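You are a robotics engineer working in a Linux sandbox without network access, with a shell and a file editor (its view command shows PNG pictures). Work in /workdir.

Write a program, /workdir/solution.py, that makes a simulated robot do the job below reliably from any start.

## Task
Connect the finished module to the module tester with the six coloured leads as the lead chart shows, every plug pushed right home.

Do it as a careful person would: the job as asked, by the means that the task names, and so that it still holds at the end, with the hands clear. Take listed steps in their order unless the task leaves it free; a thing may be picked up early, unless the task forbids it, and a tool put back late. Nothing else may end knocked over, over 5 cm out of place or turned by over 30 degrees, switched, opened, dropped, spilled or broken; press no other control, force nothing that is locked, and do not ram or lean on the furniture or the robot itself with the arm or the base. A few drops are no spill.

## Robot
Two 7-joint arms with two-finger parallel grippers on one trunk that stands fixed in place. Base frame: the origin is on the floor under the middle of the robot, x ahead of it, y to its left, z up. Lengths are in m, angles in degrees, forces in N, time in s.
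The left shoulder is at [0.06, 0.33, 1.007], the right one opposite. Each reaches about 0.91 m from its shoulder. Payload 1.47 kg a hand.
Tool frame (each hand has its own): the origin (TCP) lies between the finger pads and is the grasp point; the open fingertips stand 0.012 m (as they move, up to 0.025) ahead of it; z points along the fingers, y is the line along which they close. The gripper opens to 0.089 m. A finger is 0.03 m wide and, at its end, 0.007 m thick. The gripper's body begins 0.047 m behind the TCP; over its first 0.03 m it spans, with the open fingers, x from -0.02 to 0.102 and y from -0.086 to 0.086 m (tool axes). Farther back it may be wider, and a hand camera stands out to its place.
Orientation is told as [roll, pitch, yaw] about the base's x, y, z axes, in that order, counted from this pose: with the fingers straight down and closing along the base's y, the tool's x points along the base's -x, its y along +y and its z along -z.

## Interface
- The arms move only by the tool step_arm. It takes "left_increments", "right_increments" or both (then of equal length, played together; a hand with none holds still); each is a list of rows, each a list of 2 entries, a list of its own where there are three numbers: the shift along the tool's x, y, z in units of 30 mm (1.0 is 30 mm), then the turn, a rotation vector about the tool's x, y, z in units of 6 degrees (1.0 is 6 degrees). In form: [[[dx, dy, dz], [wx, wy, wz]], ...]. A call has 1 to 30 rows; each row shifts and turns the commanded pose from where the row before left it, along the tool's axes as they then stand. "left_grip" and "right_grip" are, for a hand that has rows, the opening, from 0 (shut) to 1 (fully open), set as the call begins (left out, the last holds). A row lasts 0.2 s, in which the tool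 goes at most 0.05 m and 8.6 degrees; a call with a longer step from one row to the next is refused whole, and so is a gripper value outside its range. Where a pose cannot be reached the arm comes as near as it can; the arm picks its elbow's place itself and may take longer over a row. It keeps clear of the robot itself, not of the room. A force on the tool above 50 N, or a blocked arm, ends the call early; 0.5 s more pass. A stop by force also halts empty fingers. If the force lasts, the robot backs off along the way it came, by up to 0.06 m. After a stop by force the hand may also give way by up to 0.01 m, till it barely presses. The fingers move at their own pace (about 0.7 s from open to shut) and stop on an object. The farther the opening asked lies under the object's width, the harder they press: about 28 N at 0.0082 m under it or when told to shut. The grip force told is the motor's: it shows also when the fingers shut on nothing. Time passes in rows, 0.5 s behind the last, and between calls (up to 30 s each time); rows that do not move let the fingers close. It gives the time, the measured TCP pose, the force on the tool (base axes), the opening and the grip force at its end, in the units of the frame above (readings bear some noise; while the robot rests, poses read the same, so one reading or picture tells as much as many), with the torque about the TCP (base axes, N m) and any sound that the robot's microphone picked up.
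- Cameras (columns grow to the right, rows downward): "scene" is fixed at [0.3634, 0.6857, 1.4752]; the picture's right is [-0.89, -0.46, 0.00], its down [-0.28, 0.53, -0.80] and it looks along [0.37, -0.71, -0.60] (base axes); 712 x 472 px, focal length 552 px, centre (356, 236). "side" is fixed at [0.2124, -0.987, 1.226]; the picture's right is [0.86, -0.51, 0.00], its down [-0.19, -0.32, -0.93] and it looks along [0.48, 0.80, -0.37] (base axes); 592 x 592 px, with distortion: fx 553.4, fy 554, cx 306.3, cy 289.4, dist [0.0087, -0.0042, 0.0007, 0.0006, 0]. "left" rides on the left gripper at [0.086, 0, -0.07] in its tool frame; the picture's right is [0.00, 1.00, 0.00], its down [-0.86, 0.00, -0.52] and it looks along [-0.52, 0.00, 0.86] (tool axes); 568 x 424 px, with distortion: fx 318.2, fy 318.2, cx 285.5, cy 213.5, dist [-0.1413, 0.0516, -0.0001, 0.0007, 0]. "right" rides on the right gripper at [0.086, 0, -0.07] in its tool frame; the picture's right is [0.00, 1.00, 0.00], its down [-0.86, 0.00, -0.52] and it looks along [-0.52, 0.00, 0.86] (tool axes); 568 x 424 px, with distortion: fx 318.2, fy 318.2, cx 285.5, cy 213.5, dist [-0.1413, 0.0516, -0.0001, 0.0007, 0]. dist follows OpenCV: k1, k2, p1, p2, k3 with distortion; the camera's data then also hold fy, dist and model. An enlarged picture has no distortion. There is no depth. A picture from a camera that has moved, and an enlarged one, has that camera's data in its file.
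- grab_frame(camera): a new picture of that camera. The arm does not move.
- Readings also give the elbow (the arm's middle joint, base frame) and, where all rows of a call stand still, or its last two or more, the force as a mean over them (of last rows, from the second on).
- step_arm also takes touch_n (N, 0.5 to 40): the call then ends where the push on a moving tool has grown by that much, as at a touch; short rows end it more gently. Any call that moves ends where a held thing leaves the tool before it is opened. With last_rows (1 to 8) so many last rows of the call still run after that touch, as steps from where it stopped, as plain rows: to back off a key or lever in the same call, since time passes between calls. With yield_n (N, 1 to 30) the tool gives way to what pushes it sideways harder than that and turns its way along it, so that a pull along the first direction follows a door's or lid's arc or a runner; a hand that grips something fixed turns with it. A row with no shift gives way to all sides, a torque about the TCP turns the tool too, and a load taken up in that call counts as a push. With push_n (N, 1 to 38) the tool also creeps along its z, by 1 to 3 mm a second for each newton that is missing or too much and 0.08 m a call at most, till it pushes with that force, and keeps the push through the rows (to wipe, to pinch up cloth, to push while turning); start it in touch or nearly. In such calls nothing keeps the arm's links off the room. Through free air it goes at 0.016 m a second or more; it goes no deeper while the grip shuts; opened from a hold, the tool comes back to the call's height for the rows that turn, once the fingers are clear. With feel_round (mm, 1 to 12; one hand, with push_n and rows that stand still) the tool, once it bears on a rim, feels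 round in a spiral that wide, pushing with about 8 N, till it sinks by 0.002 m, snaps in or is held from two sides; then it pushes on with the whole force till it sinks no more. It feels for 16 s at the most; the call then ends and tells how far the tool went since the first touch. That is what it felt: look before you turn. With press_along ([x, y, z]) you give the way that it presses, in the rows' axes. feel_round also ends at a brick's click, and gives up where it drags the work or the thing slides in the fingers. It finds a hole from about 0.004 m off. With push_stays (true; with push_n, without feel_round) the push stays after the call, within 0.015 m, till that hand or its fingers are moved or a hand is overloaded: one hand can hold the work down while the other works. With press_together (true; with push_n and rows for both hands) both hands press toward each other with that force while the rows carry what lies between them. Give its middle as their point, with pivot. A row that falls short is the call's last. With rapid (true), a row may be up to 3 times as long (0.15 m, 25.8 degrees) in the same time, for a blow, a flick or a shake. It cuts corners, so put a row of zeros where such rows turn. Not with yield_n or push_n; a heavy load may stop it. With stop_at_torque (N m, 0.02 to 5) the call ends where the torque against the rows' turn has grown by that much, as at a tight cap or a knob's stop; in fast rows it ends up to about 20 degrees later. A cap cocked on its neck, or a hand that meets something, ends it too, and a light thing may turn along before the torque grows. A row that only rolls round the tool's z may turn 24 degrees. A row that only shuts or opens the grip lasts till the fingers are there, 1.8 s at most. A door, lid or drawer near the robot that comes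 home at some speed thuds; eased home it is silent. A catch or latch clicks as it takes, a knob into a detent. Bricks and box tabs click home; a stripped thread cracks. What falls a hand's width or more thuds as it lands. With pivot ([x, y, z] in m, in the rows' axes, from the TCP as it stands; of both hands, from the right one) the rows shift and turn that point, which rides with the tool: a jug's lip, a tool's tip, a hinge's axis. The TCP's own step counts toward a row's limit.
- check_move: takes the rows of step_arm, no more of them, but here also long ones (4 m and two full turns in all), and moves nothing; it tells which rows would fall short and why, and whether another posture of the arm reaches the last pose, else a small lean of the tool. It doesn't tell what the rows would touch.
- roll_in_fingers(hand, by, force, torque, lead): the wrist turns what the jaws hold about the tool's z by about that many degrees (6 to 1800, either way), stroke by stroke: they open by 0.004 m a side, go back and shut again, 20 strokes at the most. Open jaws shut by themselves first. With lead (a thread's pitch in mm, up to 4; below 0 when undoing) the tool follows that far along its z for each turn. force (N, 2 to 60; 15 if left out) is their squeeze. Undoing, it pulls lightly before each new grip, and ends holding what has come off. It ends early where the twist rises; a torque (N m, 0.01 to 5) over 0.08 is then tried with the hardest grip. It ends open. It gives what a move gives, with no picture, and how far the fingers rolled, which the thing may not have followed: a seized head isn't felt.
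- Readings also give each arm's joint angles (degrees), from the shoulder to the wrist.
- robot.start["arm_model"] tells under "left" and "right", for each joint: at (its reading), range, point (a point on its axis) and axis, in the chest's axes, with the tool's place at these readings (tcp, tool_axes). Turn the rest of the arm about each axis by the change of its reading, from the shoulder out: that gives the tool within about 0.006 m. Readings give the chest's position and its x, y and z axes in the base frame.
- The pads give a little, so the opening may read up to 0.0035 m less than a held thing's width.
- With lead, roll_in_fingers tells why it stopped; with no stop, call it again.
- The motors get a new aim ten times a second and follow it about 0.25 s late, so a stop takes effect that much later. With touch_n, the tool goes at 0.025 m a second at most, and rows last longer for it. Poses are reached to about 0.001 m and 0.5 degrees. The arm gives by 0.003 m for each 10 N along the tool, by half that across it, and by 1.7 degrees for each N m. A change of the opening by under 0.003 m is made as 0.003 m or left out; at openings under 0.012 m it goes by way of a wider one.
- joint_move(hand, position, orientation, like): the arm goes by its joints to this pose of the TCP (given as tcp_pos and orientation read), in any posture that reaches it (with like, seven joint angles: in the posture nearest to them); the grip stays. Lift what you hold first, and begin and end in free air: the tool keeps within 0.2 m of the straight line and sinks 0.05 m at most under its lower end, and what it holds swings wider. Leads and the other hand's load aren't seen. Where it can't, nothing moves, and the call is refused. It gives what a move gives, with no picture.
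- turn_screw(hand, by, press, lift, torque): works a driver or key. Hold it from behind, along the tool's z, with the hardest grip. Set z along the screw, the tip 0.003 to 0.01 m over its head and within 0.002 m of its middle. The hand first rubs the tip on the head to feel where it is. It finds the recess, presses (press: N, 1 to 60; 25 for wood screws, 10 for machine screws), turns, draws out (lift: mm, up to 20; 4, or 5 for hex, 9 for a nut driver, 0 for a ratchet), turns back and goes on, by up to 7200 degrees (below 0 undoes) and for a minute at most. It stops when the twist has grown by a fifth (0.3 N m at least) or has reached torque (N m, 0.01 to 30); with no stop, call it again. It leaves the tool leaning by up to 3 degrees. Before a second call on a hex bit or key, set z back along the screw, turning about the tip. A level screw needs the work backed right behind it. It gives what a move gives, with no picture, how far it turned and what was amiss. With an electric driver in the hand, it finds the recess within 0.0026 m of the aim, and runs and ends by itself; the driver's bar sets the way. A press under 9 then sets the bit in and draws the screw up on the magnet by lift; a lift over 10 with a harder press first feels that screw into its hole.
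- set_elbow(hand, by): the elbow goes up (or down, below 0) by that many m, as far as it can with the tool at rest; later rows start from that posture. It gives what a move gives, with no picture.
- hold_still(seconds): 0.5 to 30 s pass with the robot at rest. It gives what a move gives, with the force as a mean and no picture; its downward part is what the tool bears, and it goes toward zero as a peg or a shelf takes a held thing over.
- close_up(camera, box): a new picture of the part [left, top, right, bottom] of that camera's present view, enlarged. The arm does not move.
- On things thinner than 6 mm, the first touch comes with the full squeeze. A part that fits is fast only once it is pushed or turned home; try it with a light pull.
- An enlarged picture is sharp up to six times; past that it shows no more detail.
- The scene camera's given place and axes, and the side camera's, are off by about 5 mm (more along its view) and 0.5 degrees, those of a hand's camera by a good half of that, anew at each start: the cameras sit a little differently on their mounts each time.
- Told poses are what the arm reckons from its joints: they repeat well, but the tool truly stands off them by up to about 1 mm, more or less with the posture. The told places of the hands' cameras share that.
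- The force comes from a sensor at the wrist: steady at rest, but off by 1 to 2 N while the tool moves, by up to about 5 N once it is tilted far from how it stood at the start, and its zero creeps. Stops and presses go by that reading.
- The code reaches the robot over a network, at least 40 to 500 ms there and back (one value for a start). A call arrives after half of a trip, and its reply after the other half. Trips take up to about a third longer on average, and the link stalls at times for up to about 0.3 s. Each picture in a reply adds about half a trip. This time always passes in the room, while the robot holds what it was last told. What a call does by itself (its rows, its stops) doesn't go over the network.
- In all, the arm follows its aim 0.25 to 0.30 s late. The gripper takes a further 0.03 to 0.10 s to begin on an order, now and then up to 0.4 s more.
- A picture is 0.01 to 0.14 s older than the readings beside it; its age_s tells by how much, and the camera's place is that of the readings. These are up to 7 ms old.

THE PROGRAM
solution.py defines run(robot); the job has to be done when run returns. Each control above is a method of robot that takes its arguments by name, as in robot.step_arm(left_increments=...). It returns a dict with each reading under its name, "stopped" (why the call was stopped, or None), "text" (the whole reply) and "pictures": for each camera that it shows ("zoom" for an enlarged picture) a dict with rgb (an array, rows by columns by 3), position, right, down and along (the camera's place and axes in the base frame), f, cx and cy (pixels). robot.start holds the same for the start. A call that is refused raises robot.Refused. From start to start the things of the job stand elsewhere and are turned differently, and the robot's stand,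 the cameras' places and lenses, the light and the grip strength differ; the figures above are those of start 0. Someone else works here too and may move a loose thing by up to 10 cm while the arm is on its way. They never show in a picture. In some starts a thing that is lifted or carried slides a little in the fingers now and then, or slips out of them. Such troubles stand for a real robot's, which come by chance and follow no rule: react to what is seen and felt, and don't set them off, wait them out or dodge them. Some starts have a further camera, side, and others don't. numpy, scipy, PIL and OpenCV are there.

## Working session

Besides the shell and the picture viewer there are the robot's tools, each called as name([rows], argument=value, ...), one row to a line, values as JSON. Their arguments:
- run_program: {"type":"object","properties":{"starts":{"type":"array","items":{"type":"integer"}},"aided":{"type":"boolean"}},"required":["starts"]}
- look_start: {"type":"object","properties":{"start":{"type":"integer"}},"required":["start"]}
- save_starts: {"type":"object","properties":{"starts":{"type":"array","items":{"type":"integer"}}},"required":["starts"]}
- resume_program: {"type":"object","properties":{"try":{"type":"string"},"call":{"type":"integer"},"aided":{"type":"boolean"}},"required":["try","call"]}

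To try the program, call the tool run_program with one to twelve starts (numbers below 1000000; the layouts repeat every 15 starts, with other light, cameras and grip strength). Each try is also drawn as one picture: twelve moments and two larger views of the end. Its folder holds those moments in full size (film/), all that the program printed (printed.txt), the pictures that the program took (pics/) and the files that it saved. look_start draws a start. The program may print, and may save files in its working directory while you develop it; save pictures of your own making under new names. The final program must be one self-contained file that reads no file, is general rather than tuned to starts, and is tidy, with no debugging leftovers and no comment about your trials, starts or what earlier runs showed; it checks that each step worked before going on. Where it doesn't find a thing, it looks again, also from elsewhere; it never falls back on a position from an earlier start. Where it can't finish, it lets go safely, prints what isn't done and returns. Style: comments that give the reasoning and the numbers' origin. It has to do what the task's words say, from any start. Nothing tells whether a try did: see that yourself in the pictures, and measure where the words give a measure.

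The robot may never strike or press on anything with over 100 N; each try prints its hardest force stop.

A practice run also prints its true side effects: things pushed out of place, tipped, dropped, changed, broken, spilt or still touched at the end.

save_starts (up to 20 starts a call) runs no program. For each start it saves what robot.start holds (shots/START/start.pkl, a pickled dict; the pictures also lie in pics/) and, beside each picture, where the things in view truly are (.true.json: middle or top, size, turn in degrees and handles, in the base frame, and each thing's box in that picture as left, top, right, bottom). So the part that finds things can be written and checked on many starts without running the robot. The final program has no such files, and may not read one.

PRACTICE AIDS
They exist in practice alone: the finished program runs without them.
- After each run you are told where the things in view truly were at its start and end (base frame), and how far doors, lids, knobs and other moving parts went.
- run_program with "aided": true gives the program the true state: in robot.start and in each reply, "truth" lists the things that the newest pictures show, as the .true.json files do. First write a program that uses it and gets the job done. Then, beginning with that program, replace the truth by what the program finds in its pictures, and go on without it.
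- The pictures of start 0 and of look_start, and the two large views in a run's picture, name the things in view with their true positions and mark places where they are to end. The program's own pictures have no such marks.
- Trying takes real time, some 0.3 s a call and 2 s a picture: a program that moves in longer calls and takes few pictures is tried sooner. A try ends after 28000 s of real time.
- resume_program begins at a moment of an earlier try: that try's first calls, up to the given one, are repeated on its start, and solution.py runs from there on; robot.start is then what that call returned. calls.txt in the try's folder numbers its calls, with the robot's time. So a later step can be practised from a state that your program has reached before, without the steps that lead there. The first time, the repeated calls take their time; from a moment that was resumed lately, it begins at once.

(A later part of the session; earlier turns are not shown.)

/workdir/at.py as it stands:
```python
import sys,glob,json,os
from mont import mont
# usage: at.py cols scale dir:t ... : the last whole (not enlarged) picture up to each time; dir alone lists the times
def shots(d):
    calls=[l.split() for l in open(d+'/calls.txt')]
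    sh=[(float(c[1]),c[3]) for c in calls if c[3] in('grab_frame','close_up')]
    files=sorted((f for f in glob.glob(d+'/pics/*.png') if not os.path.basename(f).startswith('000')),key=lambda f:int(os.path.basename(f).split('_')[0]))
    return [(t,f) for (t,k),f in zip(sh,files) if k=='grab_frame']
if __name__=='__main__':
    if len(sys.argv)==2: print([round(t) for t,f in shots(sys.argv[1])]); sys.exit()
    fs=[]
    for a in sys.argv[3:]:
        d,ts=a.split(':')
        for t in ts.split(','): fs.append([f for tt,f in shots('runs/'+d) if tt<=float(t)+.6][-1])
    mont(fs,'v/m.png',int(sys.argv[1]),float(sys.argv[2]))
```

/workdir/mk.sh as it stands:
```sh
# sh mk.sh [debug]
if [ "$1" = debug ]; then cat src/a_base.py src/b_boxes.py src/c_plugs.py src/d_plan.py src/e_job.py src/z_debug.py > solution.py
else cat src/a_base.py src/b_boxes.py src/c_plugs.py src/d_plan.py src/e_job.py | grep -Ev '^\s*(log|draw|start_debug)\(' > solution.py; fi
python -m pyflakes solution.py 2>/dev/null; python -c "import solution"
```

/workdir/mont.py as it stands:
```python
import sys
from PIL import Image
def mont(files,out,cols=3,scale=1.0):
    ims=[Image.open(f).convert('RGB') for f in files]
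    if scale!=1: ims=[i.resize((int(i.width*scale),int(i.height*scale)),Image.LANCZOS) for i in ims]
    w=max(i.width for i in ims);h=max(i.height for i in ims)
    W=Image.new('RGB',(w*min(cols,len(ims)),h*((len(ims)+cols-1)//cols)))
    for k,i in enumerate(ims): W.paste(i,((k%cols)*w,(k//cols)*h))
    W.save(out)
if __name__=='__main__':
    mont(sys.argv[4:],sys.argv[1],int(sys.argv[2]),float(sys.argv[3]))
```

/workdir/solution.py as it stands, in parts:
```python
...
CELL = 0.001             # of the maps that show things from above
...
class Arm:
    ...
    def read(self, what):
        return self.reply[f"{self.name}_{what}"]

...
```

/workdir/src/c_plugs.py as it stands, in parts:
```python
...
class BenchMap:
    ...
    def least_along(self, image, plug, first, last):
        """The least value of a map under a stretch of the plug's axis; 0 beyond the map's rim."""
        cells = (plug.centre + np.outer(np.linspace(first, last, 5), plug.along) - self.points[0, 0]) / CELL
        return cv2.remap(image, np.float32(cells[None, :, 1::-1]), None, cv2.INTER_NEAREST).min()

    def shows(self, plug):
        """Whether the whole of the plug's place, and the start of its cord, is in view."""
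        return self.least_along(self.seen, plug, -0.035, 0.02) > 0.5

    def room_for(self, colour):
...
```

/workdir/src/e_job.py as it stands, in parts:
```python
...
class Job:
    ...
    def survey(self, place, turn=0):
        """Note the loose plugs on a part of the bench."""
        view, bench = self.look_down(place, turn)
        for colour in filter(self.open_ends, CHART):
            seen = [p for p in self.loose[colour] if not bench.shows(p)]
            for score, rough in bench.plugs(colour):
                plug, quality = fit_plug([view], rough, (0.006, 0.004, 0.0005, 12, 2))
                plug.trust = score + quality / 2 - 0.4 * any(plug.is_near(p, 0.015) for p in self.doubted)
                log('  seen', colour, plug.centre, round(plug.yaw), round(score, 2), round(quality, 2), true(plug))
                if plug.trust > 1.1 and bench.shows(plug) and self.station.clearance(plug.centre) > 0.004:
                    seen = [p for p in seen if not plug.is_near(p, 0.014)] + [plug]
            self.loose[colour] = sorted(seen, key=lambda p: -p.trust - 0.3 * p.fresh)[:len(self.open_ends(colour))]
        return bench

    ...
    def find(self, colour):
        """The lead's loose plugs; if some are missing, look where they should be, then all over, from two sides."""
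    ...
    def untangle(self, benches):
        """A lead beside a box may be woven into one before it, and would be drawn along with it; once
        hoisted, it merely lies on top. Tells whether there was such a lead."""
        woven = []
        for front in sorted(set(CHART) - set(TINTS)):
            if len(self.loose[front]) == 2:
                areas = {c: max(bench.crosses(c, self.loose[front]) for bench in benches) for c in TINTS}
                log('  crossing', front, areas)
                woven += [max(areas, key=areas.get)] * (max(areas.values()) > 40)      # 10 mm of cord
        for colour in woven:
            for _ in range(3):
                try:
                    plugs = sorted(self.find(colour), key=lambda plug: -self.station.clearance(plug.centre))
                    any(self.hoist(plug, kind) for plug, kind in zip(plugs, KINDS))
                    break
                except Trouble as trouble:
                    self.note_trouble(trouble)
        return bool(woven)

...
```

```bash
cd /workdir; cut -c1-190 runs/020_start1007/log.txt; python at.py runs/020_start1007
```

```text
  seen black [0.532 0.03  0.748] -94 1.15 1.0 TRUE [-0.3 -1.7 -0.7] 0 tilt 90 vs 0
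  seen black [0.588 0.025 0.748] -92 1.14 1.0 TRUE [-0.6 -2.2 -0.7] -2 tilt 90 vs 0
  seen yellow [0.79  0.32  0.748] -11 1.16 1.0 TRUE [-2.5 -1.2 -0.5] -1 tilt 90 vs 0
  seen yellow [0.778 0.265 0.748] -11 1.16 1.0 TRUE [-3.  -1.3 -0.5] -1 tilt 90 vs 0
  seen blue [0.863 0.309 0.748] -28 1.16 1.0 TRUE [-2.2 -2.6 -0.6] -1 tilt 90 vs 0
  seen blue [0.89  0.358 0.748] -28 1.16 1.0 TRUE [-3.2 -2.3 -0.6] -1 tilt 90 vs 1
  seen yellow [0.79  0.32  0.748] -11 1.16 1.0 TRUE [-2.6 -0.6 -0.6] -1 tilt 90 vs 1
  seen yellow [0.779 0.265 0.748] -11 1.16 1.0 TRUE [-3.6 -0.6 -0.5] -1 tilt 90 vs 0
  seen black [0.53  0.032 0.748] -94 1.1 0.95 TRUE [ 1.6  0.3 -0.6] 0 tilt 90 vs 0
  seen black [0.585 0.026 0.748] -96 1.07 0.9 TRUE [-0.2  1.4 -0.7] 2 tilt 90 vs 1
  seen white [ 0.61  -0.193  0.747] 119 1.16 0.95 
  seen white [ 0.562 -0.223  0.747] 125 1.15 1.0 
  seen green [ 0.806 -0.324  0.748] -11 1.16 1.0 TRUE [-0.  -0.8 -0.5] -1 tilt 90 vs 0
  seen green [ 0.793 -0.379  0.748] -13 1.16 1.0 TRUE [ 0.3 -0.2 -0.5] 0 tilt 90 vs 0
  seen red [ 0.666 -0.463  0.748] -30 1.16 1.0 TRUE [ 0.3  0.  -0.7] 0 tilt 90 vs 1
  seen red [ 0.694 -0.415  0.748] -31 1.16 1.0 TRUE [ 0.8 -0.5 -0.6] 1 tilt 90 vs 1
  seen white [ 0.562 -0.222  0.747] 125 1.16 0.99 
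  seen green [ 0.793 -0.379  0.748] -12 1.16 1.0 TRUE [-0.  -0.  -0.6] -1 tilt 90 vs 0
  seen green [ 0.806 -0.324  0.748] -11 1.16 1.0 TRUE [ 0.1 -0.3 -0.5] -1 tilt 90 vs 0
  seen red [ 0.695 -0.415  0.747] 150 1.0 0.51 TRUE [-5.6  0.6 -0.5] 180 tilt 90 vs 1
@0s order ['white', 'black', 'green', 'yellow', 'blue', 'red']
  seen black [0.531 0.031 0.748] -94 1.14 0.97 TRUE [ 1.3 -0.3 -0.7] 0 tilt 90 vs 1
  seen black [0.586 0.028 0.748] -94 1.09 0.97 TRUE [ 2.  -0.1 -0.7] 0 tilt 90 vs 1
  seen white [ 0.61  -0.193  0.747] 120 1.16 0.92 
@109s black [-0.095  0.065] -94 -> (array([-0.101,  0.182]), 16) left body back -10 0
  hover 2 q 0.81 moved [ 1.318  1.097 -0.824] 0 rise -1.3 z 6.8 TRUE [ 0.7 -1.2  0.2] 0 tilt 90 vs -1
  [d1]
  took: short 1.0 0.0148
  laid 0.5 True
  seen black [0.583 0.14  0.748] 11 1.15 0.94 TRUE [-1.8  1.4 -0.7] 0 tilt 90 vs 0
  seen black [0.546 0.039 0.748] -27 1.14 1.0 TRUE [-1.5 -0.4  0.3] 3 tilt 90 vs 0
  seen yellow [0.762 0.268 0.748] -12 1.1 0.87 TRUE [13.9 -0.9 -1.3] 0 tilt 90 vs 3
  seen yellow [0.762 0.325 0.747] -9 0.91 0.76 TRUE [25.6 -1.9 -0.8] -3 tilt 90 vs 1
@161s black [-0.099  0.177] 11 -> module left rear fwd 4 0
  hover 2 q 0.88 moved [-0.043  0.151  0.126] 1 rise 0.8 z 7.7 TRUE [-1.7  1.3 -0.9] 0 tilt 90 vs 1
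  [d2]
  took: short 0.6 0.0148
  in hand [ 0.377 -0.023  0.009] rise 0.3 yaw 0.0 q 0.89 0.0148 TRUE [-2.1  0.1 -0.3] -19 tilt 71 vs -18
  [d3]
  [d4]
  socket [[0.695 0.172 0.   ]]
  press 10: [-11.373  -0.365  19.528] went [0.0056, 0.0, 0.0005] heard None  [-1.617 -0.444  0.3  ]
  felt: short [ 3.471  0.614 -0.717]
  press 13: [-9.663 -0.125 18.628] heard None  [-12.782   0.749   5.1  ]
  press 17: [-5.059 -0.086 18.928] heard snap  [-16.672   1.086   2.3  ]
  press 1: [-5.456  0.028 18.428] heard None  [-2.648 -1.308  0.6  ]
  seat black gap -1.23 q 0.81 fill 0.96 TRUE [-1.9  0.4 -1. ] 0 tilt 90 vs 0
  [d5]
  seen black [0.532 0.024 0.748] -47 1.12 1.0 TRUE [-1.4 -0.5  0.3] -1 tilt 90 vs 0
@231s black [-0.15  0.06] -47 -> (array([-0.099,  0.119]), -15) left body back -10 0
  hover 2 q 0.77 moved [-1.067  0.065 -0.899] -1 rise -0.9 z 6.7 TRUE [-0.3 -0.5  1.3] 0 tilt 90 vs -1
  [d6]
  took: short 1.1 0.0148
  laid 0.6 True
  seen black [0.585 0.084 0.747] -16 1.15 0.88 TRUE [-1.5 -0.2  0.6] -2 tilt 90 vs -3
  seen white [ 0.61  -0.193  0.747] 120 1.16 0.96 
  seen white [ 0.611 -0.193  0.747] 119 1.16 0.96 
  seen white [ 0.563 -0.223  0.747] 125 1.15 0.97 
@290s white [-0.119 -0.186] 125 -> (array([-0.048, -0.077]), 11) right body back -10 0
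  hover 2 q 0.84 moved [2.2   0.574 0.138] 0 rise -0.1 z 7.5 
  [d7]
  took: short 0.3 0.0148
  laid 15.5 True
  seen black [0.587 0.083 0.748] -11 0.75 0.79 TRUE [-4.2 -0.5  0.3] -7 tilt 90 vs 0
  seen white [ 0.649 -0.106  0.748] 31 1.15 0.91 
  seen white [ 0.635 -0.125  0.748] -82 0.75 0.62 
  seen green [ 0.732 -0.305  0.747] -23 0.83 1.0 TRUE [0.1 0.1 0.5] 0 tilt 90 vs 0
  seen white [ 0.65  -0.106  0.748] 29 1.16 0.71 
  seen white [ 0.635 -0.125  0.748] -82 0.79 0.61 
  seen black [0.586 0.084 0.748] -15 1.13 0.93 TRUE [-2.9 -1.2  0.3] -3 tilt 90 vs -1
  seen white [ 0.654 -0.113  0.748] 39 1.12 0.89 
  seen white [ 0.632 -0.109  0.748] 108 0.7 0.65 
  seen green [ 0.732 -0.305  0.748] -23 1.16 1.0 TRUE [0.4 0.  0.4] 0 tilt 90 vs 1
  seen green [ 0.698 -0.356  0.748] -23 1.16 1.0 TRUE [0.4 0.  0.4] 0 tilt 90 vs 1
  seen red [ 0.666 -0.463  0.748] -30 1.16 1.0 TRUE [ 0.1  0.  -0.6] 0 tilt 90 vs 1
  seen red [ 0.695 -0.416  0.748] -30 1.16 1.0 TRUE [-0.2 -0.3  0.3] 0 tilt 90 vs 1
  seen green [ 0.733 -0.305  0.747] -23 1.16 1.0 TRUE [-0.3 -0.1  0.8] 0 tilt 90 vs -1
  seen green [ 0.704 -0.358  0.747] 157 0.89 0.59 TRUE [-0.1  0.3  0.6] 180 tilt 90 vs 0
  seen red [ 0.696 -0.416  0.748] 150 0.98 0.53 TRUE [-4.8  0.7  0.5] -180 tilt 90 vs 1
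  seen yellow [0.789 0.32  0.748] -11 1.16 1.0 TRUE [-1.3 -1.  -0.5] -1 tilt 90 vs 0
  seen yellow [0.777 0.265 0.748] -10 1.15 1.0 TRUE [-2.2 -1.  -0.5] -2 tilt 90 vs 0
  seen blue [0.862 0.309 0.748] -28 1.16 1.0 TRUE [-2.  -2.7 -0.6] -1 tilt 90 vs 0
  seen blue [0.89  0.358 0.748] -28 1.16 1.0 TRUE [-3.1 -2.3 -0.6] -1 tilt 90 vs 0
  seen yellow [0.79  0.32  0.748] -12 1.16 1.0 TRUE [-2.3 -0.9 -0.6] 0 tilt 90 vs 1
  seen yellow [0.779 0.265 0.748] -12 1.16 1.0 TRUE [-3.4 -0.9 -0.6] 0 tilt 90 vs 1
  NOTE go_to [ 0.589 -0.042  0.978  9.827  7.9    0.198] [ 0.555 -0.131  0.98  12.272  8.     0.   ] [175.4, -63.3, -91.0, 69.2, -72.3, 96.5, -104.9] None
  seen white [ 0.653 -0.108  0.748] 38 1.15 0.81 
  seen white [ 0.635 -0.126  0.748] -77 0.74 0.49 
  seen white [ 0.652 -0.113  0.748] 39 1.12 0.89 
  seen black [0.584 0.084 0.748] -17 1.1 0.89 TRUE [-0.5 -0.7  0.3] -1 tilt 90 vs 0
  seen white [ 0.657 -0.121  0.747] 41 1.02 0.9 
  seen white [ 0.634 -0.114  0.748] 108 0.74 0.9 
  seen green [ 0.733 -0.305  0.748] -22 1.16 1.0 TRUE [-0.4  0.1  0.5] -1 tilt 90 vs 0
  seen green [ 0.699 -0.356  0.748] -23 1.16 1.0 TRUE [-0.3 -0.3  0.4] 0 tilt 90 vs 1
  seen red [ 0.695 -0.416  0.748] -29 1.16 1.0 TRUE [-0.5 -0.4  0.4] -1 tilt 90 vs 1
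  seen red [ 0.666 -0.463  0.748] -30 1.16 1.0 TRUE [ 0.2 -0.  -0.7] 0 tilt 90 vs 1
  seen green [ 0.699 -0.356  0.747] -24 1.16 1.0 TRUE [-0.9 -0.2  0.8] 1 tilt 90 vs -2
  seen green [ 0.733 -0.305  0.747] -22 1.02 0.82 TRUE [-1.3  0.   0.6] -1 tilt 90 vs -1
  seen red [ 0.695 -0.416  0.748] -30 1.16 1.0 TRUE [-0.8 -0.7  0.5] 0 tilt 90 vs 0
  seen red [ 0.671 -0.466  0.748] 144 0.91 0.92 TRUE [-0.8  0.8 -0.6] -174 tilt 90 vs 3
  seen yellow [0.778 0.265 0.748] -12 1.16 1.0 TRUE [-2.7 -1.3 -0.5] 0 tilt 90 vs 1
  seen yellow [0.789 0.32  0.748] -12 1.15 0.91 TRUE [-1.7 -0.9 -0.6] 0 tilt 90 vs 2
  seen blue [0.861 0.308 0.748] -28 1.16 1.0 TRUE [-1.3 -1.7 -0.5] -1 tilt 90 vs 0
  seen blue [0.888 0.358 0.748] -27 1.16 1.0 TRUE [-1.4 -1.  -0.6] -2 tilt 90 vs 0
  seen yellow [0.788 0.32  0.748] -10 1.16 1.0 TRUE [-1.2 -0.4 -0.5] -2 tilt 90 vs 0
  seen yellow [0.777 0.265 0.747] -11 1.16 1.0 TRUE [-2.2 -0.7 -0.5] -1 tilt 90 vs 0
  seen white [ 0.651 -0.116  0.748] 40 1.1 0.9 
  seen white [ 0.632 -0.111  0.748] 105 0.76 0.63 
  seen green [ 0.73  -0.304  0.747] -24 0.82 1.0 TRUE [2.2 0.1 0.5] 1 tilt 90 vs 0
  seen white [ 0.652 -0.105  0.748] 36 1.16 0.89 
  seen white [ 0.634 -0.125  0.748] -82 0.8 0.61 
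@445s white [-0.03  -0.068] 36 -> (array([-0.095, -0.014]), 10) right body back -20 0
  hover 2 q 0.61 moved [-13.051   2.707  13.51 ] -1 rise -1.4 z 21.4 
  [d8]
  took: short -0.5 0.0148
  laid 0.1 True
  seen black [0.584 0.085 0.748] -14 1.1 0.99 TRUE [-0.8 -1.2  0.3] -4 tilt 90 vs -1
  seen white [ 0.669 -0.082  0.748] 60 1.16 0.93 
  seen white [ 0.588 -0.047  0.748] 29 1.16 0.98 
@502s white [-0.094 -0.01 ] 29 -> module right rear fwd 4 0
  hover 2 q 0.93 moved [-2.002  0.491 -0.215] 0 rise 0.3 z 7.2 
  [d9]
  took: short 0.4 0.0148
  in hand [-0.049  1.1   -0.231] rise 0.2 yaw -0.1 q 0.72 0.0148 
  [d10]
  [d11]
  socket [[-5.104  1.142  0.   ]]
  press 10: [-9.326 -1.045 19.128] went [0.005, 0.0002, 0.0005] heard None  [-1.034 -0.964  1.   ]
  felt: short [ 1.329 -0.28   1.08 ]
  press 13: [-7.124 -1.022 18.228] heard None  [-13.213  -5.84    3.4  ]
  press 17: [-2.63  -1.28  18.528] heard snap  [-17.966  -1.571   0.7  ]
  press 1: [-3.016 -0.866 17.928] heard None  [-1.157 -4.462  1.8  ]
  seat white gap -4.53 q 0.74 fill 1.0 
  [d12]
  NOTE park (0, 0, 0) [  0.636  -0.001   0.92  -57.801  -0.3     0.2  ] [175.3, -72.2, -90.9, 59.4, -73.9, 98.0, -66.4] None
  NOTE box module [ 5.075 -1.077  0.   ] 0.0
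  seat white gap -0.16 q 0.82 fill 1.0 
  [d13]
  seen black [0.585 0.083 0.748] -17 1.14 0.88 TRUE [-2.1  0.7  0.5] -1 tilt 90 vs -1
  seen green [ 0.669 -0.275  0.748] -40 0.74 0.74 TRUE [18.  -0.5 -0.1] 1 tilt 90 vs 1
  seen white [ 0.676 -0.081  0.748] 42 1.16 0.99 
@594s white [-0.005 -0.044] 42 -> tester right rear fwd 16 -7
  hover 2 q 0.92 moved [-1.081  1.087  0.518] 0 rise 0.2 z 8.0 
  [d14]
  took: short -0.3 0.0148
  in hand [ 0.905  1.602 -0.127] rise -7.3 yaw 0.2 q 0.79 0.0148 
  [d15]
  [d16]
  socket []
  press 10: [-18.827  -1.083  23.356] went [0.0078, -0.0004, 0.004] heard None  [-1.155 -0.957  1.6  ]
  felt: short [ 3.233 -0.398 -2.787]
  press 13: [-14.018  -1.149  20.256] heard None  [-12.79   -4.628   4.4  ]
  press 17: [-9.09  -1.609 20.856] heard snap  [-16.765  -1.117   1.2  ]
  press 1: [-9.618 -1.034 20.256] heard None  [-1.043 -3.255  1.5  ]
  seat white gap -0.91 q 0.63 fill 1.0 
  [d17]
@688s black [-0.047  0.225] 2 -> (array([-0.012,  0.355]), 0) left rear fwd 4 0
  hover 2 q 0.84 moved [ 2.038  0.858 -0.799] -1 rise 2.6 z 45.0 TRUE [-2.6 -0.  -0.1] 1 tilt 90 vs 3
  [d18]
  took: short -0.5 0.0148
  NOTE heard pop 710.5
  laid 1.0 True
  seen black [0.677 0.315 0.748] 15 1.14 1.0 TRUE [-2.5 -0.   0.3] -180 tilt 90 vs 1
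  seen black [0.628 0.194 0.748] -64 1.08 0.88 TRUE [-1.  -2.5  0.4] 178 tilt 90 vs -2
  seen blue [0.859 0.311 0.748] -29 1.08 0.99 TRUE [ 2.  -2.5 -0.6] 0 tilt 90 vs 0
  seen yellow [0.789 0.32  0.748] -11 1.16 1.0 TRUE [-1.9 -0.8 -0.5] -1 tilt 90 vs -1
  seen yellow [0.778 0.265 0.748] -13 1.16 1.0 TRUE [-2.8 -0.9 -0.6] 1 tilt 90 vs -1
[8, 11, 14, 17, 21, 24, 26, 35, 38, 40, 43, 47, 50, 53, 63, 67, 70, 84, 88, 92, 97, 109, 161, 228, 231, 283, 287, 290, 340, 342, 346, 351, 355, 368, 372, 389, 399, 403, 408, 411, 420, 423, 429, 442, 446, 502, 572, 594, 668, 671, 675, 689, 777, 781]
```

View /workdir/runs/020_start1007/film.png

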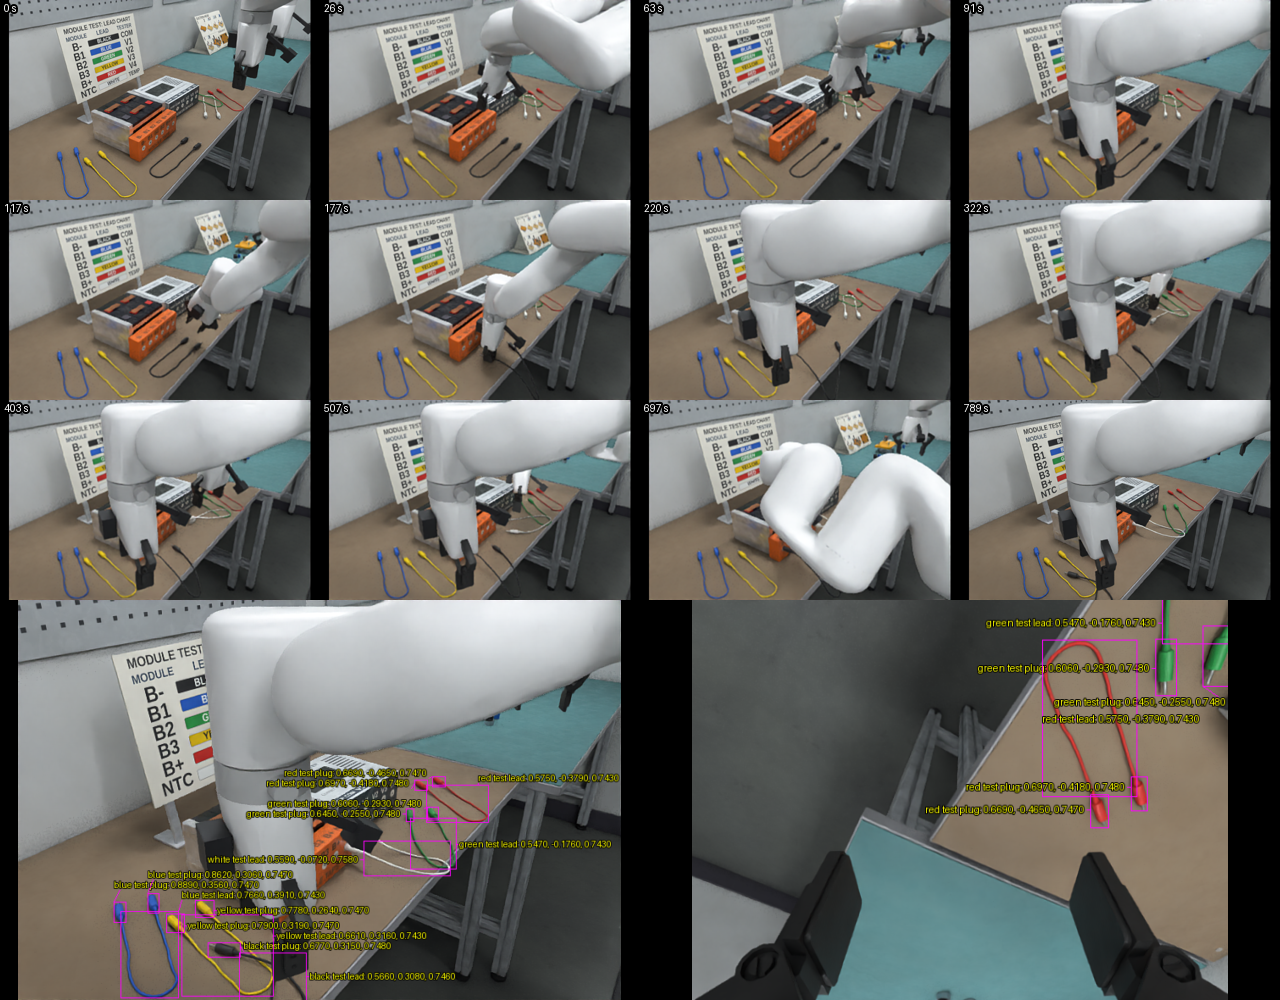

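```bash
cd /workdir && python - <<'E'
def sub(f,a,b):
    s=open(f).read(); assert s.count(a)==1,(f,a,s.count(a)); open(f,'w').write(s.replace(a,b))
J='src/e_job.py'; C='src/c_plugs.py'
sub(C,'''    def shows(self, plug):
        """Whether the whole of the plug's place, and the start of its cord, is in view."""
        return self.least_along(self.seen, plug, -0.035, 0.02) > 0.5
''','''    def shows(self, plug, margin=0.0):
        """Whether the whole of the plug's place, and the start of its cord, is in view by such a margin."""
        inside = cv2.distanceTransform(np.pad(np.uint8(self.seen > 0.5), 1), cv2.DIST_L2, 3)[1:-1, 1:-1]
        return self.least_along(inside, plug, -0.035, 0.02) * CELL > margin
''')
sub(J,'''            seen = [p for p in self.loose[colour] if not bench.shows(p)]
''','''            seen = [p for p in self.loose[colour] if not bench.shows(p, 0.01)]       # at the rim it might be missed
''')
sub(J,'''            if len(self.loose[front]) == 2:
''','''            if len(self.find(front)) == 2:
''')
E
sh mk.sh; awk 'length>120' solution.py; python t17.py | head -3; rm -rf old/src021; cp -r src old/src021; sh mk.sh debug
```

```text
0 black {} | white {'green': 258} | yellow [0.05 0.37] lbodyB0/0->[0.02 0.33] x=0.71 | green [ 0.04 -0.34] rbodyB0/0->[ 0.02 -0.33] x=0.71
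1 black {} | white {} | yellow [0.1  0.39] lbodyB-10/0->[0.03 0.33] x=0.73 | green [ 0.14 -0.35] rbodyB-20/0->[ 0.1  -0.33] x=0.80
2 black {} | white {'green': 724, 'red': 96} | yellow [0.11 0.36] lbodyB-10/0->[0.03 0.33] x=0.71 | green [ 0.11 -0.34] rbodyB-10/0->[ 0.12 -0.36] x=0.80
```

run_program(starts=[32])

```text
start 32: the program ran to its end; ended at 1646 s after 786 calls; force stops 0; side effects: none; picture: runs/021_start32/film.png
truly, at the start (base frame, m): black test lead middle [0.567, 0.15, 0.743]; black test plug middle [0.586, 0.023, 0.747], turned 176.0 degrees; black test plug middle [0.53, 0.027, 0.747], turned 176.0 degrees; blue test lead middle [0.766, 0.391, 0.743]; blue test plug middle [0.889, 0.356, 0.747], turned -119.0 degrees; blue test plug middle [0.862, 0.306, 0.747], turned -119.0 degrees; green test lead middle [0.679, -0.333, 0.745]; green test plug middle [0.809, -0.325, 0.747], turned -102.0 degrees; green test plug middle [0.796, -0.38, 0.747], turned -103.0 degrees; yellow test lead middle [0.661, 0.316, 0.743]; yellow test plug middle [0.79, 0.319, 0.747], turned -102.0 degrees; yellow test plug middle [0.778, 0.264, 0.747], turned -102.0 degrees; red test lead middle [0.575, -0.378, 0.743]; red test plug middle [0.697, -0.417, 0.747], turned -120.0 degrees; red test plug middle [0.669, -0.465, 0.747], turned -120.0 degrees; white test lead middle [0.648, -0.312, 0.744]
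truly, at the end (base frame, m): black test lead middle [0.573, 0.031, 0.764]; black test plug middle [0.637, 0.189, 0.785], turned -88.0 degrees; black test plug middle [0.693, -0.11, 0.785], turned -93.0 degrees; blue test lead middle [0.572, -0.006, 0.767]; blue test plug middle [0.638, 0.151, 0.785], turned -88.0 degrees; blue test plug middle [0.691, -0.148, 0.785], turned -93.0 degrees; green test lead middle [0.573, -0.044, 0.762]; green test plug middle [0.64, 0.113, 0.785], turned -88.0 degrees; green test plug middle [0.689, -0.186, 0.785], turned -93.0 degrees; yellow test lead middle [0.572, -0.079, 0.763]; yellow test plug middle [0.641, 0.075, 0.785], turned -88.0 degrees; yellow test plug middle [0.688, -0.224, 0.785], turned -93.0 degrees; red test lead middle [0.571, -0.121, 0.765]; red test plug middle [0.641, 0.036, 0.785], turned -87.0 degrees; red test plug middle [0.686, -0.262, 0.785], turned -93.0 degrees; white test lead middle [0.581, -0.096, 0.759]
s body, to lay it at [0.581 0.082].
  368 s  The right hand takes the white plug for the module by its body, to lay it at [ 0.633 -0.114].
  418 s  The right hand takes the white plug for the module by its body, to lay it at [ 0.585 -0.051].
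  429 s  Looking again: the white plug needs another grip.
  439 s  The right hand takes the white plug for the module by its cone, to lay it at [ 0.585 -0.051].
  491 s  The right hand takes the white plug for the module by its rear, to plug it in.
  554 s  The right hand takes the white plug for the tester by its body, to lay it at [ 0.62  -0.072].
  606 s  The right hand takes the white plug for the tester by its rear, to plug it in.
  676 s  The right hand takes the black plug for the tester by its rear, to plug it in.
  739 s  The right hand takes the green plug for the tester by its rear, to plug it in.
  812 s  The right hand takes the green plug for the module by its body, to lay it at [0.592 0.054].
  831 s  Looking again: the green plug was not gripped cleanly.
  844 s  The left hand takes the green plug for the module by its body, to lay it at [0.592 0.054].
  891 s  The left hand takes the green plug for the module by its rear, to plug it in.
  953 s  The left hand takes the yellow plug for the tester by its body, to lay it at [0.602 0.04 ].
 1016 s  The left hand takes the yellow plug for the module by its rear, to plug it in.
 1105 s  The right hand takes the yellow plug for the tester by its rear, to plug it in.
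 1175 s  The left hand takes the blue plug for the tester by its body, to lay it at [0.594 0.026].
 1241 s  The left hand takes the blue plug for the module by its rear, to plug it in.
 1310 s  The right hand takes the blue plug for the tester by its rear, to plug it in.
 1375 s  The right hand takes the red plug for the module by its body, to lay it at [ 0.57  -0.044].
 1396 s  Looking again: the red plug was not gripped cleanly.
 1413 s  The right hand takes the red plug for the module by its body, to lay it at [ 0.57  -0.044].
 1425 s  Looking again: the red plug needs another grip.
 1436 s  The right hand takes the red plug for the module by its pin, to lay it at [ 0.57  -0.044].
 1492 s  The right hand takes the red plug for the tester by its rear, to plug it in.
 1550 s  The right hand takes the red plug for the module by its rear, to plug it in.
 1595 s  Looking again: the right arm did not get there (out of reach).
 1646 s  All twelve plugs were seen right home; the widest gap is 0.1 mm.
```

```bash
cd /workdir; cat lg.py; grep -v '^  seen\|^  \[d' runs/021_start32/log.txt | cut -c1-170; python at.py runs/021_start32
```

```text
import sys,re
# usage: lg.py dir [full|from to]
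t=open(sys.argv[1]+'/log.txt').read(); mode=sys.argv[2] if len(sys.argv)>2 else 'brief'
for blk in t.split('\n@'):
    L=blk.split('\n')
    if mode=='brief': keep=[L[0]]+[l.strip()[:110] for l in L[1:] if re.match(r'  (TROUBLE|cannot|FINAL|NOTE)',l)]+re.findall(r'\[d\d+\]',blk)[:1]
    else:
        try: tt=float(L[0].split('s')[0])
        except: tt=0
        if len(sys.argv)>3 and not float(sys.argv[2])<=tt<=float(sys.argv[3]): continue
        keep=[l.strip()[:170] for l in L if mode!='full' or not l.startswith('  seen')]
    if keep and not keep[0].startswith('  seen'): print(re.sub(r' +',' ',' | '.join(keep)))
  crossing black {'blue': 0, 'green': 0, 'yellow': 0, 'red': 0}
  crossing white {'blue': 0, 'green': 709, 'yellow': 0, 'red': 86}
@82s green [ 0.114 -0.344] -12 -> (array([ 0.137, -0.356]), 0) right body back -20 0
  hover 2 q 0.89 moved [0.236 1.608 0.971] 0 rise 1.6 z 8.4 
  took: short 1.3 0.0147
  laid 2.9 True
@0s order ['white', 'black', 'green', 'yellow', 'blue', 'red']
@212s black [-0.096  0.061] -96 -> (array([-0.101,  0.182]), 16) left body back -10 0
  hover 2 q 0.77 moved [-2.255  0.911 -0.573] 2 rise -2.4 z 7.0 
  took: short 1.1 0.0147
  laid 1.4 True
@258s black [-0.1   0.18] 12 -> module left rear fwd 4 0
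  hover 2 q 0.85 moved [0.295 0.346 0.321] 1 rise 0.2 z 8.0 
  took: short 0.9 0.0147
  in hand [ 0.519  0.256 -0.537] rise 0.9 yaw 0.2 q 0.89 0.0147 
  socket [[0.399 0.051 0.   ]]
  press 10: [-11.65   -0.231  20.298] went [0.0053, 0.0002, 0.0005] heard None  [-1.496  0.15   0.2  ]
  felt: short [ 3.464 -0.057 -0.454]
  press 13: [-9.955 -0.388 18.598] heard None  [-11.277   0.879   5.   ]
  press 17: [-5.447 -0.239 18.898] heard snap  [-17.67    1.194   1.9  ]
  press 1: [-5.844 -0.126 18.498] heard None  [-2.942 -1.202  0.8  ]
  seat black gap -0.79 q 0.85 fill 0.91 
@318s black [-0.137  0.057] -34 -> (array([-0.1  ,  0.119]), -15) left body back -10 0
  hover 2 q 0.77 moved [-0.343  0.334 -0.366] -1 rise -0.3 z 7.2 
  took: short 1.6 0.0147
  laid 1.3 True
@368s white [-0.139 -0.186] 111 -> (array([-0.048, -0.077]), 11) right body back -10 0
  hover 2 q 0.74 moved [1.807 2.452 1.631] 1 rise 1.5 z 8.8 
  took: short 0.8 0.0147
  laid 17.1 True
@418s white [-0.035 -0.072] 29 -> (array([-0.096, -0.014]), 11) right body back -30 0
  hover 2 q 0.66 moved [-11.273   2.892  15.701] 2 rise 9.1 z 22.8 
  TROUBLE the white plug needs another grip
@439s white [-0.047 -0.076] 31 -> (array([-0.096, -0.014]), 11) right cone back -10 0
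  hover 2 q 0.7 moved [-0.43  -0.466 -0.616] -1 rise 6.7 z 22.2 
  took: short -1.4 0.007
  laid 1.0 True
@491s white [-0.097 -0.008] 27 -> module right rear fwd 4 0
  hover 2 q 0.93 moved [-2.308  0.655  0.591] 0 rise -0.6 z 8.0 
  took: short 0.6 0.0147
  in hand [ 0.431 -0.752 -0.496] rise 0.8 yaw 0.2 q 0.74 0.0147 
  socket [[-1.219  0.35   0.   ]]
  press 10: [-12.686   0.898  20.098] went [0.0056, 0.0001, 0.0006] heard None  [-0.503 -0.083 -0.1  ]
  felt: short [ 4.923  0.001 -0.522]
  press 13: [-11.477   1.157  18.398] heard None  [-12.764  -4.674   5.   ]
  press 17: [-7.093  0.61  19.098] heard snap  [-16.008   0.038  -0.8  ]
  press 1: [-7.186  0.813 18.398] heard None  [-3.108 -0.196  1.2  ]
  seat white gap -0.37 q 0.83 fill 1.0 
  NOTE park (0, 0, 0) [  0.641  -0.003   0.91  -58.2    -0.1     0.2  ] [175.3, -72.8, -91.8, 59.3, -74.2, 97.1, -66.5] None
@554s white [ 0.    -0.063] 56 -> (array([-0.061, -0.035]), -10) right body back -50 20
  hover 2 q 0.86 moved [1.585 2.506 1.313] -1 rise -1.0 z 8.7 
  took: short -0.6 0.0147
  laid 1.4 True
@606s white [-0.053 -0.03 ] 7 -> tester right rear fwd 4 0
  hover 2 q 0.94 moved [-2.834 -0.236  0.652] 0 rise -0.1 z 8.0 
  took: short 0.9 0.0147
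  in hand [-0.676 -0.424 -0.445] rise 0.2 yaw 0.3 q 0.78 0.0147 
  socket [[-0.301 -0.007  0.   ]]
  press 10: [-11.388   0.069  21.334] went [0.0066, -0.0013, 0.0012] heard None  [-1.113  0.25  -0.5  ]
  felt: short [ 4.867  0.813 -1.715]
  press 13: [-7.006  0.569 18.834] heard snap  [-12.568  -3.176   4.1  ]
  press 1: [-7.097  0.365 18.634] heard None  [-1.767  1.421 -0.1  ]
  seat white gap -0.3 q 0.64 fill 1.0 
@676s black [-0.098  0.122] -17 -> tester right rear fwd 4 0
  hover 2 q 0.86 moved [-1.255  0.126  0.861] 0 rise -0.2 z 8.4 
  took: short 0.3 0.0147
  in hand [-0.577 -1.558 -1.056] rise 0.3 yaw -0.0 q 0.88 0.0147 
  socket [[-0.205 -0.069  0.   ]]
  press 10: [-12.704   1.133  20.534] went [0.0057, -0.0003, 0.0005] heard None  [-1.094 -0.15   0.5  ]
  felt: short [ 5.826  0.004 -0.888]
  press 13: [-8.182  0.738 18.434] heard snap  [-12.614  -2.177   4.4  ]
  press 1: [-8.272  0.534 18.234] heard None  [-1.585  1.83   0.5  ]
  seat black gap -0.15 q 0.68 fill 0.84 
@739s green [ 0.12  -0.357] 0 -> tester right rear fwd 10 0
  hover 2 q 0.96 moved [-1.18   0.59   0.789] 1 rise -0.4 z 8.2 
  took: short 0.4 0.0147
  in hand [-0.44  -1.309 -1.166] rise 0.3 yaw -0.1 q 0.88 0.0147 
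  socket [[-0.375 -0.049  0.   ]]
  press 10: [-15.041   1.027  21.934] went [0.0063, 0.0, 0.0006] heard None  [-0.676 -0.531  0.5  ]
  felt: short [ 5.699 -0.27  -0.802]
  press 13: [-10.423   0.737  19.834] heard snap  [-12.632  -1.777   4.7  ]
  press 1: [-10.519   0.632  19.634] heard None  [-0.522  0.477  0.   ]
  seat green gap -0.46 q 0.73 fill 1.0 
@812s green [-0.1   -0.088] 102 -> (array([-0.088,  0.091]), 24) right body back -10 0
  hover 2 q 0.8 moved [1.519 1.077 1.387] -2 rise -4.3 z 8.6 
  missed: short 10.5 0.0205
  TROUBLE the green plug was not gripped cleanly
@844s green [-0.102 -0.086] 101 -> (array([-0.088,  0.091]), 24) left body fwd 0 0
  hover 2 q 0.96 moved [ 5.865 -9.306  1.027] -38 rise -0.9 z 9.2 
  took: short 1.6 0.0147
  laid 3.2 True
@891s green [-0.089  0.094] 34 -> module left rear fwd 4 0
  hover 2 q 0.96 moved [0.173 0.275 1.329] 0 rise -1.7 z 8.7 
  took: short -0.3 0.0147
  in hand [ 0.62  -0.308 -0.871] rise 0.4 yaw 0.1 q 0.93 0.0147 
  socket [[0.447 0.345 0.   ]]
  press 10: [-12.915  -0.826  18.898] went [0.0051, 0.0002, 0.0002] heard None  [-1.306 -0.156 -0.5  ]
  felt: short [ 3.878  0.566 -0.011]
  press 13: [-10.812  -0.797  18.798] heard None  [-13.801   3.165   6.   ]
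  press 17: [-6.102 -0.555 18.998] heard snap  [-17.294   0.481   0.8  ]
  press 1: [-6.401 -0.545 18.498] heard None  [-2.656 -1.612  0.5  ]
  seat green gap -0.79 q 0.87 fill 1.0 
@953s yellow [0.095 0.301] -12 -> (array([-0.078,  0.077]), -24) left body back -40 7
  hover 2 q 0.91 moved [0.025 0.628 0.849] 0 rise -1.2 z 8.3 
  took: short 0.1 0.0147
  laid 0.9 True
@1016s yellow [0.019 0.34 ] 29 -> module left rear fwd 4 0
  hover 2 q 0.96 moved [0.191 0.08  1.17 ] 1 rise 0.1 z 8.6 
  took: short 0.3 0.0147
  in hand [ 0.713  0.185 -0.879] rise 0.9 yaw 0.2 q 0.88 0.0147 
  socket [[0.833 0.134 0.   ]]
  press 10: [-11.083  -0.398  19.698] went [0.0068, 0.0002, -0.0001] heard None  [-12.769  13.036  -1.2  ]
  felt: short [ 2.364 -0.086  0.028]
  press 13: [-9.86   0.262 19.898] heard None  [-13.155   4.545   4.6  ]
  press 17: [-5.249  0.507 20.698] heard snap  [-17.173   1.078   0.6  ]
  press 1: [-5.659  0.22  19.898] heard None  [-0.595  3.122 -0.1  ]
  seat yellow gap -0.45 q 0.9 fill 0.97 
@1105s yellow [-0.083  0.079] 0 -> tester right rear fwd 10 7
  hover 2 q 0.96 moved [-0.564  0.285  1.44 ] 0 rise -3.7 z 9.0 
  took: short -1.4 0.0147
  in hand [-0.394 -0.24  -0.98 ] rise -0.1 yaw -0.0 q 0.86 0.0147 
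  socket [[-0.391 -0.004  0.   ]]
  press 10: [-15.608   0.917  19.334] went [0.0055, -0.0003, 0.0003] heard None  [-0.39  -0.218  0.3  ]
  felt: short [ 5.473 -0.302 -0.34 ]
  press 13: [-13.81    0.999  19.934] heard None  [-12.964  -1.092   5.2  ]
  press 17: [-9.778  0.382 20.134] heard snap  [-16.705  -0.261   1.1  ]
  press 1: [-10.191   0.664  19.234] heard None  [-1.78   1.721  0.3  ]
  seat yellow gap -0.15 q 0.76 fill 0.96 
@1175s blue [0.179 0.345] -29 -> (array([-0.087,  0.063]), -24) left body back -30 0
  hover 2 q 0.88 moved [ 0.063  0.503 -0.001] 0 rise -1.9 z 7.4 
  took: short 1.6 0.0147
  laid 1.5 True
@1241s blue [0.018 0.32 ] 28 -> module left rear fwd 4 0
  hover 2 q 0.95 moved [0.113 0.253 0.889] 1 rise 0.5 z 8.3 
  took: short 0.7 0.0147
  in hand [ 0.861 -0.096 -0.927] rise 0.9 yaw 0.3 q 0.92 0.0147 
  socket [[ 0.454 -0.08   0.   ]]
  press 10: [-12.021   0.09   20.098] went [0.005, 0.0003, 0.0002] heard None  [-1.236 -1.059 -0.9  ]
  felt: short [ 3.431 -0.097 -0.046]
  press 13: [-9.136 -0.407 18.398] heard None  [-13.412   2.852   6.1  ]
  press 17: [-4.528 -0.261 18.998] heard snap  [-18.596   0.425   1.3  ]
  press 1: [-4.928 -0.248 18.498] heard None  [-0.423 -0.686 -1.2  ]
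  seat blue gap -0.4 q 0.78 fill 1.0 
@1310s blue [-0.085  0.06 ] -25 -> tester right rear fwd 4 0
  hover 2 q 0.89 moved [-3.777  0.58   5.838] -1 rise -21.1 z 13.2 
  took: short 0.3 0.0147
  in hand [-0.271 -0.49  -0.972] rise 0.7 yaw -0.2 q 0.86 0.0147 
  socket [[-0.089 -0.097  0.   ]]
  press 10: [-12.149   0.646  20.834] went [0.0058, -0.0003, 0.0005] heard None  [-0.899 -0.041  0.6  ]
  felt: short [ 5.522 -0.102 -0.969]
  press 13: [-11.754   0.764  18.534] heard None  [-13.527  -1.918   5.3  ]
  press 17: [-7.65   0.751 19.034] heard snap  [-16.792  -0.565   1.9  ]
  press 1: [-8.045  0.633 18.534] heard None  [-1.767  1.421  0.8  ]
  seat blue gap -0.1 q 0.73 fill 0.98 
@1375s red [ 0.016 -0.324] -12 -> (array([-0.111, -0.007]), 24) right body back -40 0
  hover 2 q 0.85 moved [-0.446  0.791  0.43 ] 1 rise 0.2 z 7.8 
  missed: short 13.3 0.0198
  TROUBLE the red plug was not gripped cleanly
  NOTE go_to [   0.579   -0.292    0.941 -133.238  -27.4      0.266] [ 0.492 -0.113  0.979 26.696  8.     0.   ] [-44.0, 94.0, 121.7, 97.3, 87.1, -94.7, -175.6] None
  NOTE park (0, 0, 0) [   0.578   -0.292    0.941 -133.429  -27.301    0.444] [-44.2, 93.9, 121.6, 97.7, 87.1, -94.6, -175.2] None
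@1413s red [ 0.015 -0.323] -11 -> (array([-0.111, -0.007]), 24) right body back -40 0
  hover 2 q 0.88 moved [-17.548 -16.876  -0.423] 13 rise -1.3 z 7.4 
  TROUBLE the red plug needs another grip
@1436s red [-0.005 -0.336] 2 -> (array([-0.111, -0.007]), 24) right pin fwd 10 0
  hover 2 q 0.9 moved [19.001 12.38   0.741] -13 rise -0.1 z 7.7 
  took: short 1.8 0.0038
  laid 9.0 True
@1492s red [-0.066 -0.313] -46 -> tester right rear fwd 4 0
  hover 2 q 0.86 moved [-1.977 -0.157  0.866] 0 rise 0.1 z 8.3 
  took: short 0.5 0.0147
  in hand [-0.655 -0.833 -1.137] rise 0.1 yaw -0.3 q 0.86 0.0147 
  socket [[-0.23  -0.161  0.   ]]
  press 10: [-13.064   0.85   20.834] went [0.0058, -0.0002, 0.0004] heard None  [-1.376 -0.563  0.3  ]
  felt: short [ 6.009  0.022 -0.771]
  press 13: [-8.151  0.674 18.234] heard snap  [-13.268  -1.005   5.6  ]
  press 1: [-8.342  0.465 17.934] heard None  [1.43  1.567 0.4  ]
  seat red gap -0.19 q 0.72 fill 1.0 
@1550s red [-0.105  0.   ] 46 -> module right rear fwd 4 0
  hover 2 q 0.95 moved [-9.079  3.412 15.877] 0 rise 7.1 z 23.1 
  took: short -1.2 0.0147
  in hand [ 0.984 -0.96  -0.404] rise 1.0 yaw 0.2 q 0.89 0.0147 
  socket [[-1.025  0.504  0.   ]]
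  press 10: [-13.019   0.476  18.198] went [0.0055, 0.0, 0.0002] heard None  [-0.916 -0.469  0.3  ]
  felt: short [4.421 0.206 0.93 ]
  press 13: [-11.62    0.429  18.498] heard None  [-11.571  -1.912   2.5  ]
  press 17: [-10.527   0.192  18.398] heard None  [-14.578   0.89   -0.7  ]
  press 20: [-7.435 -0.112 18.398] heard snap  [-8.734  5.096 -1.9  ]
  press 1: [-7.539 -0.208 18.098] heard None  [-2.614  5.591  0.3  ]
  TROUBLE the right arm did not get there (out of reach)
@0s inspect
  NOTE park (0, 0, 0) [0.632 0.03  0.854 1.7   3.8   0.   ] [175.4, -80.1, -89.3, 66.0, -84.5, 92.8, -120.1] None
  NOTE box module [-0.166 -0.316  0.   ] 0.0
  seat white gap -0.59 q 0.69 fill 1.0 
  seat red gap 0.15 q 0.9 fill 1.0 
  seat yellow gap -0.25 q 0.88 fill 0.96 
  seat green gap -0.87 q 0.88 fill 1.0 
  seat blue gap -0.43 q 0.77 fill 1.0 
  seat black gap -0.88 q 0.85 fill 0.92 
  NOTE box tester [ 0.231 -0.102  0.   ] 0.1
  seat red gap 0.11 q 0.73 fill 1.0 
  seat yellow gap -0.1 q 0.75 fill 0.96 
  seat green gap -0.06 q 0.72 fill 1.0 
  seat blue gap -0.21 q 0.75 fill 0.98 
  seat black gap -0.08 q 0.7 fill 0.81 
  seat white gap -0.38 q 0.63 fill 1.0 
[9, 11, 13, 16, 18, 21, 23, 31, 33, 35, 37, 40, 42, 44, 54, 57, 60, 73, 76, 79, 82, 175, 179, 182, 194, 198, 201, 212, 258, 316, 318, 365, 368, 415, 418, 439, 491, 551, 555, 606, 670, 739, 809, 812, 837, 891, 949, 953, 1016, 1099, 1171, 1175, 1241, 1304, 1372, 1375, 1413, 1436, 1492, 1550, 1608, 1628]
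```

View /workdir/runs/021_start32/film.png

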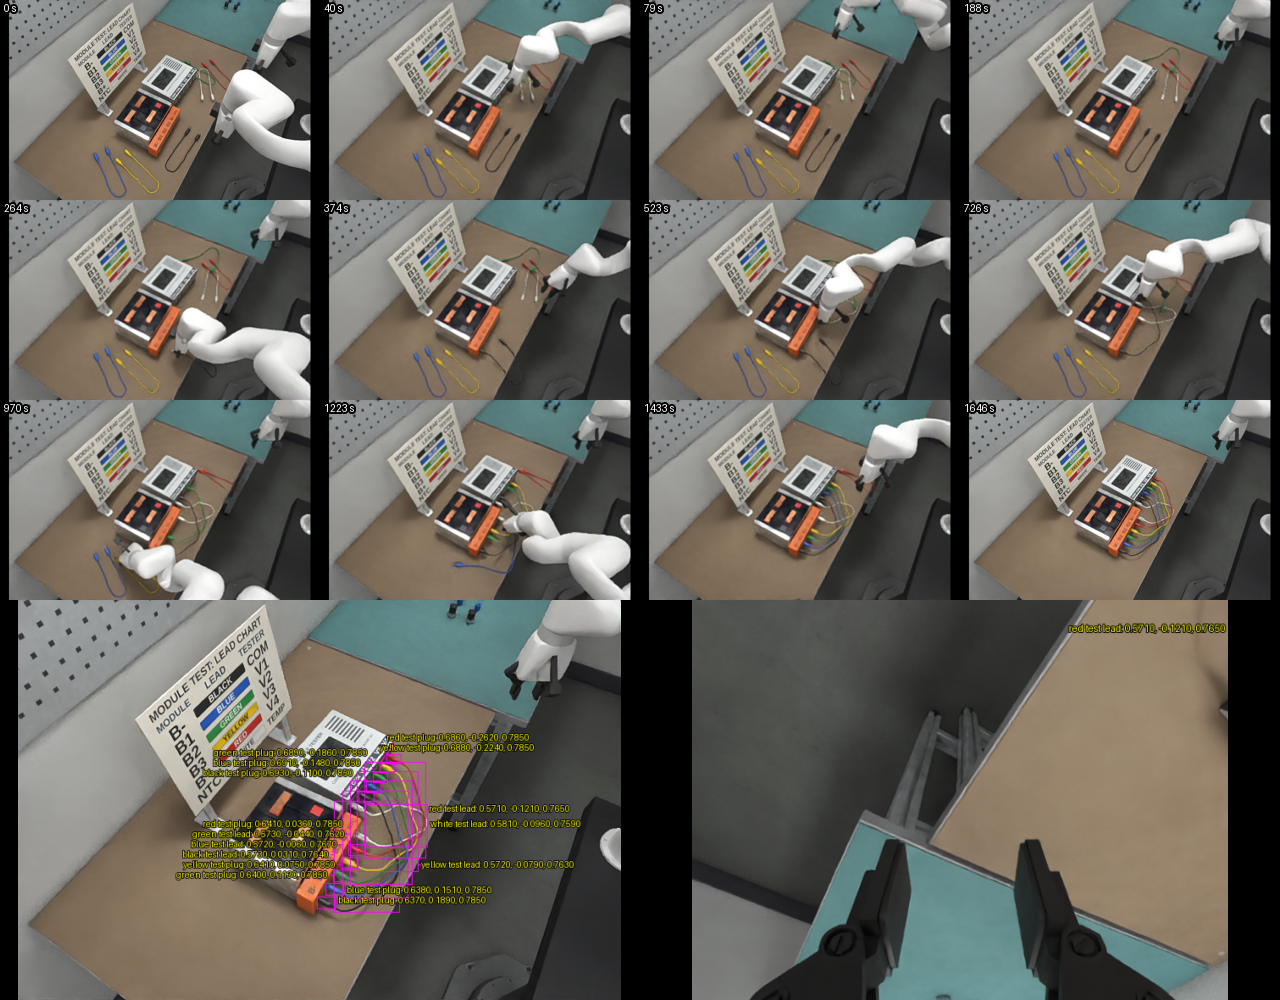

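```bash
cd /workdir && ls runs/021_start32/*.jpg | tail -16 | tr '\n' ' '; python at.py 4 0.8 021_start32:194,198,201,365,415,551,739,809; cp v/m.png v/m1.png; python mont.py v/m.png 4 1.0 $(ls runs/021_start32/d*_seat_*.jpg | tail -12 | head -4) $(ls runs/021_start32/d*_hover_red.jpg | head -4)
```

```text
runs/021_start32/d058_seat_red.jpg runs/021_start32/d059_hover_red.jpg runs/021_start32/d060_hand_red.jpg runs/021_start32/d061_socket_red.jpg runs/021_start32/d062_seat_white.jpg runs/021_start32/d063_seat_red.jpg runs/021_start32/d064_seat_yellow.jpg runs/021_start32/d065_seat_green.jpg runs/021_start32/d066_seat_blue.jpg runs/021_start32/d067_seat_black.jpg runs/021_start32/d068_seat_red.jpg runs/021_start32/d069_seat_yellow.jpg runs/021_start32/d070_seat_green.jpg runs/021_start32/d071_seat_blue.jpg runs/021_start32/d072_seat_black.jpg runs/021_start32/d073_seat_white.jpg 
```

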